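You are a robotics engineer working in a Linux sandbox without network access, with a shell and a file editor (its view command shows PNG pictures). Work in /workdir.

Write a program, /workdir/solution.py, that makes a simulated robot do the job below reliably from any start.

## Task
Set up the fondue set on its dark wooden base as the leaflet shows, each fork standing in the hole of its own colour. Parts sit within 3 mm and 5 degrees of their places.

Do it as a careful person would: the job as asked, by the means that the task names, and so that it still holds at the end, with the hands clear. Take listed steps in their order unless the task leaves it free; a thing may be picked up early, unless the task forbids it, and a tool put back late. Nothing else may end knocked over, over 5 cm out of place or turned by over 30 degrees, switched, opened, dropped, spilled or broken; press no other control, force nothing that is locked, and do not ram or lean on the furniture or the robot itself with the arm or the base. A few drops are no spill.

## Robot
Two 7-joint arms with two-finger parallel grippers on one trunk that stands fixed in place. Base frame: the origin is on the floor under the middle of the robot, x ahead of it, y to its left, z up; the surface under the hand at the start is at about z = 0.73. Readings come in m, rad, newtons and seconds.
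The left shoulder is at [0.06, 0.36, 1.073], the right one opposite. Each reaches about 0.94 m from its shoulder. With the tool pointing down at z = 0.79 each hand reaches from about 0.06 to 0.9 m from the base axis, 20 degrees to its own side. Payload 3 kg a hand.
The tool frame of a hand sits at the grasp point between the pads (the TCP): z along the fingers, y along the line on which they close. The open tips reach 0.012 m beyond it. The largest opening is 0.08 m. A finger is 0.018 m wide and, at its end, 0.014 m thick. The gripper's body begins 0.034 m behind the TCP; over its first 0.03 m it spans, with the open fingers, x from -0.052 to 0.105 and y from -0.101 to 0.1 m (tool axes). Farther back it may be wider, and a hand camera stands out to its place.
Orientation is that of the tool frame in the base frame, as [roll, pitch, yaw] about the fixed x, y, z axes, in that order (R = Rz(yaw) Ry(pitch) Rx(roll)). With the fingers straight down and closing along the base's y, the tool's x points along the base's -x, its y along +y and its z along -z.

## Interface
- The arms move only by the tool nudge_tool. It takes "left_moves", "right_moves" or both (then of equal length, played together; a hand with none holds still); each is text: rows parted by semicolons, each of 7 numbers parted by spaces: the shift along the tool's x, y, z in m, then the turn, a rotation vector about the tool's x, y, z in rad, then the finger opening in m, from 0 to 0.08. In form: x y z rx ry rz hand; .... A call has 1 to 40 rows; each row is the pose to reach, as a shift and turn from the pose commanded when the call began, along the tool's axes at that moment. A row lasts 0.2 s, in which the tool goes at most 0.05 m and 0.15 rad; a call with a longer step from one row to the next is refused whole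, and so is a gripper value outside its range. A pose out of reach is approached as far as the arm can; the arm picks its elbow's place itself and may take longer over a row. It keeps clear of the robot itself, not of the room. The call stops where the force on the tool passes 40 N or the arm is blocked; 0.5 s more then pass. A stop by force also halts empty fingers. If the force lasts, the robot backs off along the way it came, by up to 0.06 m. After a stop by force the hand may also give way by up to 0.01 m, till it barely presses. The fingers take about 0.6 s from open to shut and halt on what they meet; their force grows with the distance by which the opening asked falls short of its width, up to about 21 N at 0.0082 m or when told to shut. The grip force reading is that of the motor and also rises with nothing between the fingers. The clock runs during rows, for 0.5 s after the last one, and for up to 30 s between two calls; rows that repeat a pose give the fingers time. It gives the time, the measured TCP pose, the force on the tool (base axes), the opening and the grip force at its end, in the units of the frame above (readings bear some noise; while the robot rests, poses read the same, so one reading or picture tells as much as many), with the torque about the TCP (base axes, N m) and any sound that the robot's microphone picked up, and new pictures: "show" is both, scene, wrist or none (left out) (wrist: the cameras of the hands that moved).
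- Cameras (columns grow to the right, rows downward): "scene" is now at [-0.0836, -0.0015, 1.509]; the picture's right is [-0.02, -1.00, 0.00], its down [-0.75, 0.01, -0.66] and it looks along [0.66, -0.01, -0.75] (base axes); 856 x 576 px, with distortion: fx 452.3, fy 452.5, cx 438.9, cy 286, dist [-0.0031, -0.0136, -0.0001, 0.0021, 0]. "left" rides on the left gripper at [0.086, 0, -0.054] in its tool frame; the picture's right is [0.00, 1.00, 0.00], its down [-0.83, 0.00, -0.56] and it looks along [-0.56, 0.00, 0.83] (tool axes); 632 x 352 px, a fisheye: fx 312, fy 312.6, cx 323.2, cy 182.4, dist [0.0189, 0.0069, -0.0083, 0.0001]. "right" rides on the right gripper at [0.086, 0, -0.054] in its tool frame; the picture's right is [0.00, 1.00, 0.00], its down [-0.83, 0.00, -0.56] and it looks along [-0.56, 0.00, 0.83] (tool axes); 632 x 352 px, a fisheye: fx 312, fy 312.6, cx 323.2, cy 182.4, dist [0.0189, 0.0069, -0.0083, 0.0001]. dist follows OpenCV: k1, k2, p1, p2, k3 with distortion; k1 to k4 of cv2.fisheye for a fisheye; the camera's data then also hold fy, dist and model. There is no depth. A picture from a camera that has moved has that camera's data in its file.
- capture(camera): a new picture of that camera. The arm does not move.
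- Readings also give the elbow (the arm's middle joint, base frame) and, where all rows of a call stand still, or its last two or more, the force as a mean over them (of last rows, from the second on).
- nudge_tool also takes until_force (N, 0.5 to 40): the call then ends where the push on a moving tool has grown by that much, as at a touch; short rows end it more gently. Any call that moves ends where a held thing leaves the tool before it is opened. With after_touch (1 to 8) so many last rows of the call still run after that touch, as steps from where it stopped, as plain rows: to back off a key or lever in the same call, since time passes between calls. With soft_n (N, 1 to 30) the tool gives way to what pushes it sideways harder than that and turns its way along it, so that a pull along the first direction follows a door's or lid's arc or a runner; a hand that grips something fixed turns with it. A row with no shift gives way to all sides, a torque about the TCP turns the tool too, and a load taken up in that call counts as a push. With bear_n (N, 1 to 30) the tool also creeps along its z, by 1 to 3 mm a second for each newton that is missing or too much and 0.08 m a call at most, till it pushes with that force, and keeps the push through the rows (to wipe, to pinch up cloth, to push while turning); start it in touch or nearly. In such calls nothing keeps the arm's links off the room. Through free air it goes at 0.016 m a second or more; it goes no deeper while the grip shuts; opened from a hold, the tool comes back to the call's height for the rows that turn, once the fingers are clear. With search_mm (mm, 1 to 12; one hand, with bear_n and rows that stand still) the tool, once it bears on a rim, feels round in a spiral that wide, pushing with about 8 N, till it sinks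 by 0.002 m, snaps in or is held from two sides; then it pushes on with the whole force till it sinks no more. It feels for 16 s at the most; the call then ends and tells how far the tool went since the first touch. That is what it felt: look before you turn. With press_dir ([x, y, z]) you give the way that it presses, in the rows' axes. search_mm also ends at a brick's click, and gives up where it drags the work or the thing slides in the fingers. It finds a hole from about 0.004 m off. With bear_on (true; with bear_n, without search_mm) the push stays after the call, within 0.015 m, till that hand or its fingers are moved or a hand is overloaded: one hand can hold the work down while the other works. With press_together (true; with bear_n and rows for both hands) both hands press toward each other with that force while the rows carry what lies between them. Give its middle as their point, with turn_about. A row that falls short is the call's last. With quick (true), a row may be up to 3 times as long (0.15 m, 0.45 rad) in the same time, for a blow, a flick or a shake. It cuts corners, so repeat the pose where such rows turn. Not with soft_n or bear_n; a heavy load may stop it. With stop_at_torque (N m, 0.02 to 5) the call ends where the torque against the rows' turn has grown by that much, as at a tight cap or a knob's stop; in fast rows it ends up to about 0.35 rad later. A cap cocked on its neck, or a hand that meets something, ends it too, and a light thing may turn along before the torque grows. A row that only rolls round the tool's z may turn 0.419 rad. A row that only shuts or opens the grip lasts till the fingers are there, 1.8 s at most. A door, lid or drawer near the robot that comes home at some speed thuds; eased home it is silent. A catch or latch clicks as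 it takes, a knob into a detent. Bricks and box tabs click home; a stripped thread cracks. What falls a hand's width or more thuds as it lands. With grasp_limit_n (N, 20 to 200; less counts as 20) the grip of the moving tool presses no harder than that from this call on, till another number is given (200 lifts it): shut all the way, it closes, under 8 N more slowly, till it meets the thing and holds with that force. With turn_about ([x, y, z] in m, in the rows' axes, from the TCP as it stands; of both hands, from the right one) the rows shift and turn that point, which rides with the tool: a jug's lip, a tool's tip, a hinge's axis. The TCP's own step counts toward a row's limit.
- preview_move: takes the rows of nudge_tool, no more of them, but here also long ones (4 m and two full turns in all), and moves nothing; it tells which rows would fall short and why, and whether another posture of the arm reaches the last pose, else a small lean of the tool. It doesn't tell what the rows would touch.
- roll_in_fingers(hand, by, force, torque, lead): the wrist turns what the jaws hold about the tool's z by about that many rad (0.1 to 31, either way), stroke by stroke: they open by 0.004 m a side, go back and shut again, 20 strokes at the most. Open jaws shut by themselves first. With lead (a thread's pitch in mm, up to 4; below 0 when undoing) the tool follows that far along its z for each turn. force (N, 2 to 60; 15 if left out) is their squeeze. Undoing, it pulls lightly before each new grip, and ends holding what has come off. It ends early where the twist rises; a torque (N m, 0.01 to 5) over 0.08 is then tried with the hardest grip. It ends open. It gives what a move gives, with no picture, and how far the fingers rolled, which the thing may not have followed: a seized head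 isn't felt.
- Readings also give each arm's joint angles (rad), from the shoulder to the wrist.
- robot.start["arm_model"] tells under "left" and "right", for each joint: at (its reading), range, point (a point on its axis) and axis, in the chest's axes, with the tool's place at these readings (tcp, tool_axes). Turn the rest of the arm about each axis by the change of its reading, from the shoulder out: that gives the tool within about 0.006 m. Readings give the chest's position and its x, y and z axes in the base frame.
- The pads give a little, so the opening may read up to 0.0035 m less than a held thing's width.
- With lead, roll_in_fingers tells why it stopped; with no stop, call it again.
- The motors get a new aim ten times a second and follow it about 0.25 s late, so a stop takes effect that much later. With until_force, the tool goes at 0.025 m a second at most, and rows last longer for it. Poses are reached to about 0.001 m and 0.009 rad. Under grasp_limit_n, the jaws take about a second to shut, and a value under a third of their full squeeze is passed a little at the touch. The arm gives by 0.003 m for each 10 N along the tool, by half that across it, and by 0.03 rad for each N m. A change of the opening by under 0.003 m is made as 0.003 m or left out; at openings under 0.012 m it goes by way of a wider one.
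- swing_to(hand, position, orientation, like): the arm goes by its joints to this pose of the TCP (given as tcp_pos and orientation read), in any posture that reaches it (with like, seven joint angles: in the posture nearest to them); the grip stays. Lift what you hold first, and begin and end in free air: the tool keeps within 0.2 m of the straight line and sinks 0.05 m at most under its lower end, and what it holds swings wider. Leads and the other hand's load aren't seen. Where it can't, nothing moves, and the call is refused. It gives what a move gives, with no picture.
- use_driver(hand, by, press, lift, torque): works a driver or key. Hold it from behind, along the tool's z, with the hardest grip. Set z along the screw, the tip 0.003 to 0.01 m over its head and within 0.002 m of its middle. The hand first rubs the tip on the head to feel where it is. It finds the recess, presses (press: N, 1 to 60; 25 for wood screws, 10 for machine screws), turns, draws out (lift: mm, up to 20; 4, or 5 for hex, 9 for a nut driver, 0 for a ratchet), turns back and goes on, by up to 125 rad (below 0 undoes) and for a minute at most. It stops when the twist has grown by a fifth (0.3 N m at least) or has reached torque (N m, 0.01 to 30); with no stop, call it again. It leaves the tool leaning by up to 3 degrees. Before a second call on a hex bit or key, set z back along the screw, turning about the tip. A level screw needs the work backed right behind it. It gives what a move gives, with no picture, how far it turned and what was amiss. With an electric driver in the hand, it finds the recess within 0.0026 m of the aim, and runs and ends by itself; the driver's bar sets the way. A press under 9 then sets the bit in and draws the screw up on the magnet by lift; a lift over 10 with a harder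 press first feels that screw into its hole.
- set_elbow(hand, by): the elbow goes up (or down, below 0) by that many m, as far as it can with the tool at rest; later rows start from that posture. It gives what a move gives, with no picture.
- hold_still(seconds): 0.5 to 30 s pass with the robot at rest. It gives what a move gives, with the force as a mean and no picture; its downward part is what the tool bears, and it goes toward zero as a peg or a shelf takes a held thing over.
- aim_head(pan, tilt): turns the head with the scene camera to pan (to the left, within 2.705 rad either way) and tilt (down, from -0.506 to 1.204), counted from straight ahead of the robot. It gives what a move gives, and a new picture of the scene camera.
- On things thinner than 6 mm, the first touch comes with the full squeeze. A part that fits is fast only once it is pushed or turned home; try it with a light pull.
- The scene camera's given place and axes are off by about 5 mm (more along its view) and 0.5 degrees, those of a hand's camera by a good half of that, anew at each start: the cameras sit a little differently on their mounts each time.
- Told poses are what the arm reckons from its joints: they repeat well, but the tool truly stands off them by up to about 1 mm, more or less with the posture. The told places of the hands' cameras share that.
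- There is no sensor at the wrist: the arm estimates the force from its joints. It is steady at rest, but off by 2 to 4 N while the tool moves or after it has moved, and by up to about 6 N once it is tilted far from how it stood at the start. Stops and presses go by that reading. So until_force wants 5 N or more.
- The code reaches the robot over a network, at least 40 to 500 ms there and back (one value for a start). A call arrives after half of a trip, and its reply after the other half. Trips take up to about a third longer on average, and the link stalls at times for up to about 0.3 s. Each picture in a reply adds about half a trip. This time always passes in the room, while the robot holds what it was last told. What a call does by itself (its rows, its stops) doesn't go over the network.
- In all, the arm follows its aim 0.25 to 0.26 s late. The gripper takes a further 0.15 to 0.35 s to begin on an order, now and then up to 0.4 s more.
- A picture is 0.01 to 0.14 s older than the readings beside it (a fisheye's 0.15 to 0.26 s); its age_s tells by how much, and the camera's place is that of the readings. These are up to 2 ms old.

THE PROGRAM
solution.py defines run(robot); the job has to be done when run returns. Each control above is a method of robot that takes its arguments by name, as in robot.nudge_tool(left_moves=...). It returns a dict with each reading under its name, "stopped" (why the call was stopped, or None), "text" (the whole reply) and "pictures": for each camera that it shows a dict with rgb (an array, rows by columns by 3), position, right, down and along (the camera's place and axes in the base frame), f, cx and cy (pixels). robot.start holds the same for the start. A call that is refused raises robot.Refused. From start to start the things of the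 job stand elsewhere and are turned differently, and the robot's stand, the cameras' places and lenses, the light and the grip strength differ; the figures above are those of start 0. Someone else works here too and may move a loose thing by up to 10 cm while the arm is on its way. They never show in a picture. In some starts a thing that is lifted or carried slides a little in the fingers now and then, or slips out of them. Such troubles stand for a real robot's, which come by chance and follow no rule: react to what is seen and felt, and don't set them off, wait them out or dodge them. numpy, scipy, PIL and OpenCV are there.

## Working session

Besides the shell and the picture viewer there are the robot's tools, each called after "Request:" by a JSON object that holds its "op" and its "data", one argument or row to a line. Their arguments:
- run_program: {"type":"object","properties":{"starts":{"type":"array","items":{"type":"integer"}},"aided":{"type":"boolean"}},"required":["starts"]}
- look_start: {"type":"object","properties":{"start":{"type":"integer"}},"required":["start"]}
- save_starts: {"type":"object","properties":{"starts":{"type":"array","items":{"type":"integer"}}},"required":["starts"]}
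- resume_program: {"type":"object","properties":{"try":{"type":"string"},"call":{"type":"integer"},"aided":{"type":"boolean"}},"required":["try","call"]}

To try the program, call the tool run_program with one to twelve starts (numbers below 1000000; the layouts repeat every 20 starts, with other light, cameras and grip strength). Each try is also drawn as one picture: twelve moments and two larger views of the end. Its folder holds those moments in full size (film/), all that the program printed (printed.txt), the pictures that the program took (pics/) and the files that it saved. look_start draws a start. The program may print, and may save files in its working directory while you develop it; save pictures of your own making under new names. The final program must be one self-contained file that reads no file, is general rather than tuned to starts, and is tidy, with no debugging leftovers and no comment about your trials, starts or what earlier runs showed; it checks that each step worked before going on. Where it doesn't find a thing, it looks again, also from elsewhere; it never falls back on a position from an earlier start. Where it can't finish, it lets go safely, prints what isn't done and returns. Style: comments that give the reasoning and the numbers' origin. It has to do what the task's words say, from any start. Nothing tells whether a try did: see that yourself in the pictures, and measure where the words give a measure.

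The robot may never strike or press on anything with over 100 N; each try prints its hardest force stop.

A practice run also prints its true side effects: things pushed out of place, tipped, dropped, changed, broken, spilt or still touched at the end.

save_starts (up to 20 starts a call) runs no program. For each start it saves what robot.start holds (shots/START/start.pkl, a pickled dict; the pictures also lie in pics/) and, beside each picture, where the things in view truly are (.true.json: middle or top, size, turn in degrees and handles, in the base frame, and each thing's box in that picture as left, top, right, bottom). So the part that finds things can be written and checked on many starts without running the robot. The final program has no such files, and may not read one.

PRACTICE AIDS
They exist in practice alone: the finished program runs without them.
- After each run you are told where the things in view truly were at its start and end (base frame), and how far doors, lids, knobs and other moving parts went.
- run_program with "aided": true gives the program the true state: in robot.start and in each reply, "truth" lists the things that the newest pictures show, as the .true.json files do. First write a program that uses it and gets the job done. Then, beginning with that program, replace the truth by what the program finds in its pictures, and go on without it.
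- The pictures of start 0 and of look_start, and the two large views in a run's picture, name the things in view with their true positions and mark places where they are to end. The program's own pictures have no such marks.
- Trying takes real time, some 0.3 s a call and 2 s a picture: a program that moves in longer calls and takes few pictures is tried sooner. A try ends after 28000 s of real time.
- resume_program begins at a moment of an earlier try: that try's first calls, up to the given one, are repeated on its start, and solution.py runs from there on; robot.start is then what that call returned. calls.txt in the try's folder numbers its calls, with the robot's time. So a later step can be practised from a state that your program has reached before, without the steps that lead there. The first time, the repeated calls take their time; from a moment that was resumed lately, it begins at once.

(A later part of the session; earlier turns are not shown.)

```bash
cd /workdir; cat src/60_*
```

```text
# ---------------------------------------------------------------------------------------------
# The job
# ---------------------------------------------------------------------------------------------

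PARK = np.array([0.42, 0.62, 1.12])     # beside the head camera's picture, and over everything
HEAD_AIMS = ((0.0, 0.85), (0.45, 0.85), (-0.45, 0.85), (0.0, 0.6), (0.0, 1.1))      # pan, tilt
# Spots on and round the board, a little closer together than a hand camera sees from 0.3 m.
LOOKOUTS = grid((0.5, 0.25), (0.25, 0.25), (0, 1)).reshape(-1, 3) + (0, 0.1, 0)
ATTEMPTS = 8
LEAST_SCORE = 0.15              # a grip with less of the ample room is worth moving forks for
# How a part may hang off its last known pose, about the TCP, with y along the line on which the
# pads close and z along the part: gripped as it was, or after sliding down and swinging.
IN_FINGERS = (0.0025, 0.001, 0.0, 0.025, 0.05, 0.03)
SLID = (0.002, 0.001, 0.003, 0.025, 0.08, 0.03)
SLIDE_ROOM = 0.03               # about the pads' length: the most that a part can slide and stay


class Job:
    def __init__(self, robot):
        self.robot = robot
        self.arms = [Arm(robot, side) for side in ("left", "right")]
        self.table = None
        self.head_error = Pose()
        self.base_seen_by = None
        self.steps = []

    # Getting about

    def park(self, arm):
        side = -arm.mirror
        goal = Pose(PARK * (1, side, 1), tool_turn(0.6 * side))
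        if np.linalg.norm(arm.pose.p - goal.p) > 0.03:
            # Until the table has been seen, all is taken as full up to the parking height.
            heights = self.table.heights() if self.table else HeightMap(PARK[2] - 0.03)
            arm.run(plan_route(arm, heights, goal))

    def other(self, arm):
        return self.arms[arm is self.arms[0]]

    def travel(self, arm, goal, part=None):
        """Takes a hand, with the part that it holds, to `goal` and gives its view there."""
        self.park(self.other(arm))
        # The part is given room to slide down on the way.
        load = part and part.in_hand(part.skin) - (SLIDE_ROOM - AMPLE_UNDER_WAY[1]) * arm.pose.R[2]
        return arm.follow(plan_route(arm, self.table.heights(), goal, load))

    # Looking

    def head_view(self, aim=None):
        for arm in self.arms:
            self.park(arm)
        if aim:
            self.robot.aim_head(pan=aim[0], tilt=aim[1])
            self.robot.hold_still(seconds=0.5)
        view = View(self.robot.capture(camera="scene")["pictures"]["scene"])
        view.pose = view.pose @ self.head_error
        return view

    def hand_view(self, place, distance, arms=None, slant=0.6):
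        """A hand camera's view of a place in the base's frame; an upright hand's slant is 0.6."""
        heights, place = self.table.heights(), self.table.base(place)
        return self.travel(*plan_viewpoint(arms or self.arms, heights, place, distance, slant))

    def survey(self):
        """Finds the base and all parts, turning the head if the base doesn't show."""
        for arm in self.arms:
            arm.calibrate()
            self.park(arm)
            arm.calibrate()
        for aim in (None, *HEAD_AIMS):
            view = self.head_view(aim)
            fit = find_base(view)
            if fit.support > 0.52 and self.take_stock(view, fit.pose):
                return
        raise Trouble("the base was not found")

    def take_stock(self, view, base):
        """Notes what the head camera shows; tells whether a close look confirms the base."""
        table = self.table = Table(base, find_leaflet(view, base))
        # The racks are fixed to the board. Each rod is looked at before it is taken.
        table.parts = [Leg(Pose(slot)) for slot in LEG_SLOTS] + [Fork(Pose(slot)) for slot in FORK_SLOTS]
        for kind in (Crown, Ring, Collar, Pot, Cup):
            table.parts.append(kind())
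            table.find(view, table.parts[-1])
        table.note_clutter(view)
        close = self.hand_view(BLOCK_TOP * Z, 0.25).behind(table.screens(FIXTURES))
        fit = search([close], base_marks, Guess(base, BASE_FROM_AFAR))
        if fit.support > 0.5:
            self.head_error = view.pose.inv() @ fit.pose @ base.inv() @ view.pose
            table.base = fit.pose
        return fit.support > 0.5

    def refit_base(self, view):
        """Sets the base where this view shows it. What is then measured against it in the same
        view is free of the errors of that arm and camera."""
        table = self.table
        guess = Guess(upright(table.base.p, table.base.yaw), BASE_FROM_NEAR)
        fit = search([view.behind(table.screens(FIXTURES))], base_marks, guess)
        if fit.support > 0.5 and fit.in_view > 0.08:
            table.base, self.base_seen_by = fit.pose, view.arm

    def inspect(self, view, part, anywhere=True):
        """Measures a part in a close view, where it should be or else anywhere; tells whether
        it is there."""
        table = self.table
        if part.seat and np.linalg.norm(part.pose.p - part.seat.p) < 0.02:
            self.refit_base(view)
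        return table.note(part, table.measure(view, part, part.pose)) or anywhere and table.find(view, part)

    def confirm(self, part):
        """Takes a close look at a part seen from afar, where one thing can pass for another."""
        part.lost = True                        # so the hand keeps well above it
        return self.inspect(self.hand_view(part.pose(part.middle), 0.25), part)

    def seek(self, part):
        """Looks for a lost part where it was last, from the head, and then all round there,
        straight down so as to see into the gaps between things."""
        last = part.pose(part.middle) if part.pose else np.mean(BOARD, 0)
        spots = sorted(LOOKOUTS, key=lambda spot: np.linalg.norm(spot - last))
        looks = [partial(self.hand_view, last, 0.3), self.head_view]
        looks += [partial(self.hand_view, spot, 0.3, slant=0) for spot in (last, *spots)]
        decoys = []
        for look in looks:
            with suppress(Trouble):
                if self.table.find(look(), part, decoys):
                    decoys.append(self.table.base(part.pose(part.middle)))
                    if self.confirm(part):
                        return
        part.tries += ATTEMPTS // 2
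        raise Trouble(f"the {part.name} was not found")

    def review(self, parts):
        """Measures again parts that were in their seats, in as few views as will show them."""
        while parts:
            view = self.hand_view(parts[0].pose(parts[0].middle), 0.3)
            parts = [part for part in parts if not self.inspect(view, part, anywhere=False)
                     and part is not parts[0]]

    def assign_forks(self):
        """Gives each fork the hole whose paint is nearest to its handle's hue."""
        table, forks = self.table, self.table.of(Fork)
        view = self.hand_view(FORK_SLOTS.mean(0) + 0.06 * Z, 0.3)
        for fork in forks:
            for distance in (None, 0.2, 0.25):
                if distance:
                    view = self.hand_view(fork.pose(0.06 * Z), distance)
                fit = table.measure(view, fork, fork.pose)
                if table.note(fork, fit):
                    fork.tint = tint_of(fork.colour_in(view.behind(table.screens(fork)), fit.pose))
                    break
        view = self.hand_view(BLOCK_TOP * Z, 0.25)
        self.refit_base(view)
        paints = []
        for hole in FORK_HOLES:
            ring = ring_points(0.0095, BLOCK_TOP, 24, hole)
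            colours = view.behind(table.screens()).colours(table.base(ring))
            if len(colours) < 8:
                colours = self.hand_view(hole, 0.2).colours(table.base(ring))
            paints.append(tint_of(np.median(colours, 0)))
        hues = unit([np.zeros(3) if fork.lost else fork.tint for fork in forks])
        for fork, hole in zip(forks, linear_sum_assignment(hues @ unit(paints).T, maximize=True)[1]):
            fork.seat = Pose(FORK_HOLES[hole] - fork.sink * Z)
            if fork.lost:                       # it will be sought by the colour that is left over
                fork.tint = paints[hole]

    # Handling

    def plan_onward(self, sources, heights):
        """The transfer of a part toward its seat by one of these sets of grips. A rod may be stood
        in a rack or beside its seat on the way, for another grip to take it on."""
        table, part = self.table, sources[0].part
        stages = [table.base @ pose for pose in table.vacant(part)
                  if pose.p[2] < DECK / 4 or abs(pose.p[0] - part.seat.p[0]) < 0.001]
        return plan_transfer(sources, self.arms, heights, table.base @ part.aim, stages)

    def plan(self, part, without=()):
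        """How to take a part from where it is, as if the parts `without` were not there."""
        heights, poses = self.table.heights(part, *without), part.readings(self.table.base @ part.pose)
        plans = [self.plan_onward([Grips(arm, heights, part, pose, part.fallen)
                                   for arm in self.arms for pose in poses], heights)]
        if part.fallen and part.pose.tilt > UPSET:
            plans.append(plan_hold_up(self.arms, heights, part, poses))
        return max(plans, key=lambda plan: plan.merit)

    def stand(self, fork, socket):
        """Takes a fork to a socket other than its seat."""
        seat, fork.seat = fork.seat, socket
        try:
            self.assemble([fork])
        finally:
            fork.seat, fork.tries, fork.allowed = seat, 0, AIMED_MISFIT

    def make_room(self, part):
        """Where the tall forks keep the hand from a loose part, stands the nearest ones elsewhere
        for a while. Tells whether it did."""
        table = self.table
        if isinstance(part, Rod) and not part.fallen:
            return False
        forks = sorted((fork for fork in table.of(Fork) if not fork.fallen and not fork.lost),
                       key=lambda fork: np.linalg.norm(fork.pose.p - part.pose.p))[:3]
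        count = next((n for n in range(1, len(forks) + 1) if self.plan(part, forks[:n]).score > 0.3), 0)
        for fork in forks[:count]:
            # Not in its own hole, as that step comes later; and far from the part, yet near by.
            sockets = [pose for pose in table.vacant(fork) if np.linalg.norm(pose.p - part.pose.p) > 0.2
                       and all(np.linalg.norm(pose.p - own.seat.p) > 0.01 for own in (fork, part))]
            if not sockets:
                return False
            part.displaced.append((fork, Pose(fork.socket_at(fork.pose).p)))
            self.stand(fork, max(sockets, key=lambda pose: np.linalg.norm(pose.p - part.pose.p)
                                 - 0.9 * np.linalg.norm(pose.p - fork.pose.p)))
        return count > 0

    def approach(self, part):
        """Brings a hand over a part, where the close view confirms the planned grip."""
        looked = False
        for _ in range(8):
            if part.lost:
                self.seek(part)
            plan = self.plan(part)
            if plan.score < LEAST_SCORE and self.make_room(part):
                looked = False
                continue
            if plan.score <= 0:
                part.lost = True
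                raise Trouble(f"no grip on the {part.name} has room and reach")
            arm, goal = plan.arm, plan.way_in()[0]
            if looked and arm.is_near(goal):
                return plan
            if isinstance(part, Collar) and arm is not self.base_seen_by and not looked:
                # In the hand it will hide the base, so this arm measures that beforehand.
                self.refit_base(self.hand_view(0.1 * Z, 0.3, [arm]))
            arm.set_opening(part.opening)
            looked = self.inspect(self.travel(arm, goal), part)
        raise Trouble(f"the {part.name} is not where it seemed to be")

    def grasp(self, plan):
        """Goes into the planned grip and shuts the fingers. A side grip has little of the pads
        on the rod, so it feels for the surface under it."""
        arm, part, way = plan.arm, plan.part, plan.way_in()
        way.append(plan.tool.shifted(-0.004 * plan.sideways * Z))
        if arm.run(straight([arm.pose, *way], 0.004), until_force=8):
            if np.linalg.norm(arm.pose.p - plan.tool.p) > 0.006 * plan.sideways:
                raise Trouble(f"the fingers met something on the way to the {part.name}")
            arm.glide(arm.pose.shifted(0.001 * Z))
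        arm.set_opening(0.0)
        if not arm.holds(part):
            raise Trouble(f"the fingers closed on {arm.width * 1000:.1f} mm, not on the {part.name}")
        part.pose, part.in_hand = None, arm.pose.inv() @ plan.source

    def lift(self, plan):
        """Lifts a part clear and makes sure that it hangs well."""
        arm, part = plan.arm, plan.part
        arm.glide(arm.pose.shifted((part.sink + SLIDE_ROOM) * Z), 0.008, show=True)
        if not plan.sideways:
            part.in_hand = part.settled(part.in_hand, arm.width)
        gripped = part.in_hand
        self.see_held(arm, arm.view(), part)
        if np.linalg.norm(part.in_hand.inv().p - gripped.inv().p) > 0.008:
            raise Trouble(f"the {part.name} has slid too far in the fingers to be carried")

    def hand_over(self, plan):
        """Holds a rod up for the other hand, which takes it by its top. Gives the transfer by
        which that hand goes on."""
        table, rod, giver, taker = self.table, plan.part, plan.arm, self.other(plan.arm)
        self.see_held(giver, self.travel(giver, plan.target @ rod.in_hand.inv(), rod), rod)
        taker.set_opening(rod.opening)
        pose, hand = giver.pose @ rod.in_hand, [(giver.pose, HAND), (giver.pose, fingers(giver.width))]
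        surface = np.concatenate([place(solid.points(FINE)) for place, solid in hand])
        for looks in range(4):
            heights = table.heights()
            plan = self.plan_onward([Grips(taker, heights, rod, pose, fallen=True).avoid(surface)], heights)
            if plan.score <= 0:
                raise Trouble(f"the other hand has no grip on the {rod.name}")
            if looks > 1 and taker.is_near(plan.way_in()[0]):
                break
            heights.add(np.concatenate([surface, pose(rod.surface)]))
            view = taker.follow(plan_route(taker, heights, plan.way_in()[0]))
            fit = fit_rod(view.behind(hand), rod, pose, HELD_UP)
            pose = fit.pose if fit.support > 0.45 else pose
        try:
            self.grasp(plan)
            giver.set_opening(rod.opening)
        finally:
            # One of the two hands has it now; the other opens and draws back along its fingers.
            empty = taker if giver.holds(rod) else giver
            empty.set_opening(rod.opening)
            empty.glide(empty.pose.shifted(-STAND_OFF * empty.pose.axis), 0.01)
        plan.source = plan.target               # there is no way back from here
        return plan

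    def see_held(self, arm, view, part):
        """Notes where a held part truly hangs. If the picture doesn't tell, the last pose stands:
        every move toward a seat stops at a touch anyway."""
        if not arm.holds(part):
            raise Trouble(f"the {part.name} slipped out")
        pose = arm.pose @ part.in_hand
        across = unit(np.cross(arm.pose.R[:, 1], pose.axis))
        frame = Pose(arm.pose.p, np.column_stack([across, np.cross(pose.axis, across), pose.axis]))
        best = search([view], part.outline, Guess(pose, IN_FINGERS, frame))
        # It can slide till its top is at the finger tips. That is believed only where it fits
        # clearly better, as the camera looks along that way.
        bar, by_its_top = best.merit + 0.08, part.in_hand.axis[2] < -0.5
        for slide in np.arange(0, (part.height - part.in_hand.inv().p[2] + 0.008) * by_its_top, 0.007):
            fit = search([view], part.outline, Guess(pose.shifted(-slide * Z), SLID, frame))
            if fit.merit > bar and part.shows(view, fit):
                best, bar = fit, fit.merit
        if part.shows(view, best):
            part.in_hand = arm.pose.inv() @ best.pose

    def line_up(self, arm, part, target):
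        """Lowers a held part to 4 mm over its place, steering by pictures that show both. Gives
        the tool pose that takes out the last bit of error."""
        for step in range(5):
            view = arm.view()
            self.see_held(arm, view, part)
            pose = arm.pose @ part.in_hand
            self.refit_base(view.behind([(pose, part)]))
            wanted = (self.table.base @ target).shifted((part.sink + (0.004 if step else 0.009)) * Z)
            if not part.period:
                wanted.R = swing(pose.axis, wanted.axis) @ pose.R
            # The wrist sticks and then jumps by 0.01 rad, so turns under that only add noise.
            square = np.linalg.norm(rotvec(wanted.R.T @ pose.R)) < (0.01 if step < 2 else 0.02)
            if square:
                wanted.R = pose.R
            miss = (wanted.p - pose.p) * (1, 1, 0)
            if np.linalg.norm(miss) < 0.0015:
                wanted.p -= 0.3 * miss          # small shifts come out a third too long
            goal = wanted @ part.in_hand.inv()
            if step == 4 or step > 1 and square and np.linalg.norm(miss) < 0.0006:
                return goal
            # Always arriving from above keeps the joints' play on the same side.
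            rows = straight([arm.pose, goal.shifted(0.003 * Z), goal], 0.003)
            if arm.run(rows + [goal] * 2, show=True, until_force=8):
                self.back_off(arm, part, target)
        return arm.pose

    def gap(self, arm, part, target):
        """How far a held part is over a pose in the base's frame."""
        return (arm.pose @ part.in_hand).p[2] - self.table.base(target.p)[2]

    def back_off(self, arm, part, target):
        """After a touch on the rim, which tells how much lower the part hangs than it seemed to."""
        low = self.gap(arm, part, target) - part.sink
        part.in_hand = part.in_hand.shifted(-low * arm.pose.R[2])
        arm.glide(arm.pose.shifted(0.012 * Z), 0.005, show=True)

    def insert(self, arm, part, target):
        """Carries a part to a pose in the base's frame and lowers it till it bears there."""
        over = (self.table.base @ target).shifted((part.sink + SLIDE_ROOM) * Z)
        self.travel(arm, over @ part.in_hand.inv(), part)
        for feel in (False, False, True):
            hover = self.line_up(arm, part, target)
            bottom = hover.shifted(-(part.sink + 0.012) * Z)
            if not arm.run(straight([arm.pose, hover.shifted(-0.0015 * Z), bottom], 0.0015),
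                           until_force=6):
                arm.glide(hover.shifted(0.01 * Z), 0.005)
                raise Trouble(f"nothing is there to bear the {part.name}")
            if feel and self.gap(arm, part, target) > part.sink / 2:
                arm.run([arm.pose] * 5, bear_n=10, search_mm=4, press_dir=list(-arm.pose.R[2]))
                arm.glide(arm.pose.shifted(0.002 * Z))
            if self.gap(arm, part, target) < part.sink / 2 + 0.001 * feel:
                arm.glide(arm.pose.shifted(0.001 * Z))      # eases the push before letting go
                part.pose = target
                return
            self.back_off(arm, part, target)
        raise Trouble(f"the {part.name} does not go in")

    def put_back(self, plan):
        """Returns a held part to where it was taken from."""
        if plan.sideways:
            self.travel(plan.arm, plan.way_in()[0], plan.part)
        else:
            self.insert(plan.arm, plan.part, self.table.base.inv() @ plan.source)

    def let_go(self, arm, part, places):
        """Opens, draws back and looks where the part is: at that one of these places that it was
        over, or else under the hand. What still hangs in the fingers is first lowered till it
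        bears."""
        base = self.table.base
        try:
            if arm.holds(part) and part.pose is None:
                arm.glide(arm.pose.shifted((base.p[2] - arm.pose.p[2]) * Z), 0.003, until_force=6)
        finally:
            if part.pose is None:
                pose = base.inv() @ arm.pose @ part.in_hand
                part.pose = next((place for place in places if np.linalg.norm((place.p - pose.p)[:2]) < 0.02),
                                 upright(pose.p * (1, 1, 0), pose.yaw))
            part.lost = True
            arm.set_opening(part.opening)
            arm.glide(arm.pose.shifted(STAND_OFF * Z), 0.01, show=True)
        self.inspect(arm.view(), part)

    def carry(self, part):
        """One try at taking a part to its seat; a part that won't go there is put back."""
        plan = self.approach(part)
        if part.misfit < part.allowed:
            return
        base = self.table.base
        places = [base.inv() @ plan.source]
        try:
            self.grasp(plan)
            self.lift(plan)
            if plan.sideways:
                plan = self.hand_over(plan)
                self.lift(plan)
            places.append(base.inv() @ plan.target)
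            self.insert(plan.arm, part, places[-1])
        except Trouble:
            if part.pose is None and plan.arm.holds(part):
                self.put_back(plan)
            raise
        finally:
            self.let_go(plan.arm, part, places)

    # The leaflet's steps

    def lay_out_steps(self):
        """Gives each part its seat, and lists them in the leaflet's order."""
        table = self.table
        (cup,), (crown,), (ring,), (pot,), (collar,) = map(table.of, (Cup, Crown, Ring, Pot, Collar))
        legs = table.of(Leg)
        for part, z in ((cup, 0.0097), (crown, 0.0395), (ring, 0.0894), (pot, 0.0930), (collar, 0.1645)):
            part.seat = Pose(z * Z)
        for leg, hole in zip(legs, LEG_HOLES[::-1]):
            leg.seat = Pose(hole - leg.sink * Z)
        crown.rests_on, ring.rests_on, pot.rests_on, collar.rests_on = [cup], legs, [ring], [pot]
        self.assign_forks()
        # Block by block; in each the far hole first, as a nearer fork would hide it from the hand.
        forks = sorted(table.of(Fork), key=lambda fork: (fork.seat.p[0], -table.base(fork.seat.p * Y)[0]))
        self.steps = [cup, crown, *legs, ring, pot, collar, *forks]

    def assemble(self, steps):
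        """Works on the first of these parts that is not in its seat until there is none."""
        while True:
            part = next((part for part in steps if part.misfit > part.allowed), None)
            if part is None:
                return
            if part.tries >= ATTEMPTS:
                raise Trouble(f"the {part.name} did not get to its place")
            part.tries += 1
            try:
                self.carry(part)
            except Trouble as trouble:
                print(f"{part.name}: {trouble}")
                # The mishap may have moved what the part rests on, or one of its kind beside it.
                self.review(part.rests_on or [twin for twin in self.table.of(type(part))
                                              if twin is not part and twin.misfit < twin.allowed])
            # A third of the tolerance is kept in hand, until a part has passed or had three tries.
            if part.misfit < part.allowed or part.tries >= 3:
                part.allowed = 1.0
            while part.displaced and part.misfit < part.allowed:
                self.stand(*part.displaced.pop())

    def work(self):
        self.survey()
        loose = [part for part in self.table.parts if not isinstance(part, Rod)]
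        for part in loose:
            if not part.lost:
                self.confirm(part)
        for part in loose:
            if part.lost:
                self.seek(part)
        self.lay_out_steps()
        self.assemble(self.steps)
        # A last look at what stands in the open, and at putting right what has moved since.
        self.review(self.table.of((Collar, Fork)))
        self.assemble(self.steps)


def run(robot):
    job = Job(robot)
    try:
        job.work()
    except Trouble as trouble:
        left = [part.name for part in job.steps if part.misfit > 1] or ["all parts"]
        print(f"Not done: {trouble}. Not in place: {', '.join(left)}.")
    for arm in job.arms:
        try:
            job.park(arm)
        except Trouble as trouble:
            print(f"The {arm.side} arm did not get clear: {trouble}")
```

Request:
{"op": "run_program", "data": {
  "starts": [1,4,19],
  "aided": true
}}

```text
start 1: the program ran to its end; ended at 832 s after 275 calls; force stops 0; side effects: none; picture: runs/016_start1/film.png
truly, at the start (base frame, m): burner cup middle [0.485, 0.174, 0.753], turned -177.0 degrees; burner crown middle [0.558, -0.161, 0.751], turned 37.0 degrees; stand leg middle [0.565, -0.25, 0.786], turned 90.0 degrees; stand leg middle [0.565, -0.295, 0.786], turned 90.0 degrees; stand leg middle [0.565, -0.34, 0.786], turned 90.0 degrees; pot ring middle [0.745, -0.53, 0.751], turned 90.0 degrees; cheese pot middle [0.785, 0.111, 0.779], turned 134.0 degrees; splash collar middle [0.587, -0.45, 0.751], turned 90.0 degrees; fondue fork middle [0.575, 0.153, 0.836], turned 90.0 degrees; fondue fork middle [0.575, 0.027, 0.836], turned 90.0 degrees; fondue fork middle [0.575, 0.195, 0.836], turned 90.0 degrees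; fondue fork middle [0.575, -0.015, 0.836], turned 90.0 degrees; fondue fork middle [0.575, 0.111, 0.836], turned 90.0 degrees; fondue fork middle [0.575, 0.069, 0.836], turned 90.0 degrees; fondue leaflet middle [0.4, -0.4, 0.863], turned 90.0 degrees; fondue parts board middle [0.665, -0.2, 0.749], turned 90.0 degrees
truly, at the end (base frame, m): burner cup middle [0.727, -0.2, 0.767], turned 172.0 degrees; burner crown middle [0.727, -0.2, 0.79], turned -1.0 degrees; stand leg middle [0.757, -0.149, 0.794], turned 129.0 degrees; stand leg middle [0.757, -0.251, 0.794], turned 83.0 degrees; stand leg middle [0.668, -0.2, 0.794], turned 96.0 degrees; pot ring middle [0.727, -0.2, 0.833], turned -150.0 degrees; cheese pot middle [0.728, -0.2, 0.871], turned 90.0 degrees; splash collar middle [0.728, -0.201, 0.915], turned 97.0 degrees; fondue fork middle [0.777, -0.327, 0.846], turned 90.0 degrees; fondue fork middle [0.727, -0.327, 0.846], turned 90.0 degrees; fondue fork middle [0.677, -0.327, 0.846], turned 90.0 degrees; fondue fork middle [0.777, -0.073, 0.846], turned 90.0 degrees; fondue fork middle [0.727, -0.073, 0.846], turned 90.0 degrees; fondue fork middle [0.677, -0.073, 0.846], turned 89.0 degrees; fondue leaflet middle [0.4, -0.4, 0.863], turned 90.0 degrees; teal t-shirt middle [0.468, 0.478, 0.752], its own corners (two of the hem, then the upper outer ends) [[0.426, 0.498, 0.731], [0.461, 0.464, 0.752], [0.384, 0.545, 0.733], [0.436, 0.404, 0.731]], the middle of its top edge [0.568, 0.556, 0.734], 24% lying open
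 TROUBLES ['#20 stopped in row 6 (right hand): the held thing left the tool; the comma', '#144 the fork has slid too far in the fingers to be carried', '#189 the fork does not go in', '#239 the fork has slid too far in the fingers to be carried'] misfits cu0.4 cr0.4 le0.2 le0.2 le0.1 ri0.2 po0.3 co0.3 fo0.4 fo0.5 fo0.3 fo0.4 fo0.1 fo0.1 []

start 4: the program ran to its end; ended at 809 s after 248 calls; force stops 0; side effects: none; picture: runs/016_start4/film.png
truly, at the start (base frame, m): burner cup middle [0.713, 0.04, 0.757], turned -103.0 degrees; burner crown middle [0.809, -0.124, 0.747], turned 44.0 degrees; stand leg middle [0.735, 0.1, 0.786], turned -90.0 degrees; stand leg middle [0.735, 0.145, 0.786], turned -90.0 degrees; stand leg middle [0.735, 0.19, 0.786], turned -90.0 degrees; pot ring middle [0.555, 0.38, 0.751], turned -90.0 degrees; cheese pot middle [0.484, -0.259, 0.779], turned -173.0 degrees; splash collar middle [0.713, 0.3, 0.751], turned -90.0 degrees; fondue fork middle [0.725, -0.303, 0.836], turned -90.0 degrees; fondue fork middle [0.725, -0.177, 0.836], turned -90.0 degrees; fondue fork middle [0.725, -0.345, 0.836], turned -90.0 degrees; fondue fork middle [0.725, -0.135, 0.836], turned -90.0 degrees; fondue fork middle [0.725, -0.261, 0.836], turned -90.0 degrees; fondue fork middle [0.725, -0.219, 0.836], turned -90.0 degrees; fondue base middle [0.573, 0.05, 0.761], turned -90.0 degrees; fondue leaflet middle [0.9, 0.25, 0.863], turned -90.0 degrees
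truly, at the end (base frame, m): burner cup middle [0.573, 0.05, 0.767], turned 10.0 degrees; stand leg middle [0.544, -0.001, 0.794], turned -113.0 degrees; stand leg middle [0.543, 0.101, 0.794], turned -83.0 degrees; pot ring middle [0.572, 0.05, 0.833], turned -90.0 degrees; cheese pot middle [0.572, 0.05, 0.871], turned -90.0 degrees; splash collar middle [0.573, 0.051, 0.915], turned -111.0 degrees; fondue fork middle [0.523, 0.177, 0.846], turned -90.0 degrees; fondue fork middle [0.573, 0.177, 0.846], turned -90.0 degrees; fondue fork middle [0.623, 0.177, 0.846], turned -90.0 degrees; fondue fork middle [0.523, -0.077, 0.846], turned -90.0 degrees; fondue fork middle [0.573, -0.077, 0.846], turned -90.0 degrees; fondue fork middle [0.623, -0.077, 0.846], turned -90.0 degrees; serviette middle [0.39, -0.723, 0.747], its own corners [[0.393, -0.654, 0.733], [0.321, -0.71, 0.731], [0.37, -0.859, 0.731], [0.47, -0.72, 0.731]], 34% lying open
 TROUBLES ['#46 the fork has slid too far in the fingers to be carried'] misfits cu0.3 cr0.3 le0.1 le0.2 le0.1 ri0.2 po0.2 co0.6 fo0.4 fo0.0 fo0.4 fo0.5 fo0.0 fo0.2 []

start 19: the program ran to its end; ended at 3098 s after 416 calls; force stops 0; side effects: none; picture: runs/016_start19/film.png
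truly, at the start (base frame, m): burner cup middle [0.586, 0.106, 0.757], turned 97.0 degrees; burner crown middle [0.543, -0.064, 0.751], turned 143.0 degrees; stand leg middle [0.515, -0.15, 0.786], turned 90.0 degrees; stand leg middle [0.515, -0.195, 0.786], turned 90.0 degrees; stand leg middle [0.515, -0.24, 0.786], turned 90.0 degrees; pot ring middle [0.695, -0.43, 0.751], turned 90.0 degrees; cheese pot middle [0.652, 0.262, 0.779], turned -164.0 degrees; splash collar middle [0.537, -0.35, 0.751], turned 90.0 degrees; fondue fork middle [0.525, 0.253, 0.836], turned 90.0 degrees; fondue fork middle [0.525, 0.127, 0.836], turned 90.0 degrees; fondue fork middle [0.525, 0.295, 0.836], turned 90.0 degrees; fondue fork middle [0.525, 0.085, 0.836], turned 90.0 degrees; fondue fork middle [0.525, 0.211, 0.836], turned 90.0 degrees; fondue fork middle [0.525, 0.169, 0.836], turned 90.0 degrees; fondue parts board middle [0.615, -0.1, 0.749], turned 90.0 degrees; fondue base middle [0.677, -0.1, 0.761], turned 90.0 degrees
truly, at the end (base frame, m): burner cup middle [0.677, -0.099, 0.767], turned 105.0 degrees; burner crown middle [0.676, -0.099, 0.79], turned 150.0 degrees; stand leg middle [0.706, -0.151, 0.794], turned 91.0 degrees; stand leg middle [0.618, -0.1, 0.794], turned 99.0 degrees; pot ring middle [0.677, -0.099, 0.833], turned -150.0 degrees; cheese pot middle [0.678, -0.1, 0.871], turned 89.0 degrees; splash collar middle [0.678, -0.1, 0.915], turned 93.0 degrees; fondue fork middle [0.43, 0.26, 0.755], turned -94.0 degrees; fondue fork middle [0.525, 0.127, 0.836], turned 90.0 degrees; fondue fork middle [0.525, 0.295, 0.836], turned 90.0 degrees; fondue fork middle [0.525, 0.085, 0.836], turned 90.0 degrees; fondue fork middle [0.525, 0.211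, 0.836], turned 90.0 degrees; fondue fork middle [0.525, 0.169, 0.836], turned 90.0 degrees; teal t-shirt middle [0.418, 0.578, 0.752], its own corners (two of the hem, then the upper outer ends) [[0.376, 0.598, 0.731], [0.411, 0.564, 0.752], [0.334, 0.645, 0.733], [0.386, 0.504, 0.731]], the middle of its top edge [0.517, 0.656, 0.734], 24% lying open; fondue leaflet middle [0.35, -0.3, 0.863], turned 90.0 degrees
 TROUBLES ['#219 the fork does not go in', '#243 the fork does not go in', '#270 the fork is not where it seemed to be', '#294 the fork is not where it seemed to be', '#318 the fork is not where it seemed to be', '#342 the fork is not where it seemed to be', '#366 the fork is not where it seemed to be', '#390 the fork is not where it seemed to be', '#414 the fork is not where it seemed to be', '#414 the fork did not get to its place'] misfits cu0.5 cr0.4 le0.2 le0.2 le0.1 ri0.3 po0.2 co0.3 foinf fo128.6 fo177.0 fo70.4 fo79.4 fo58.3 ['Not done: the fork did not get to its place. Not in place: fork, fork, fork, fork, fork, fork.\n']
```

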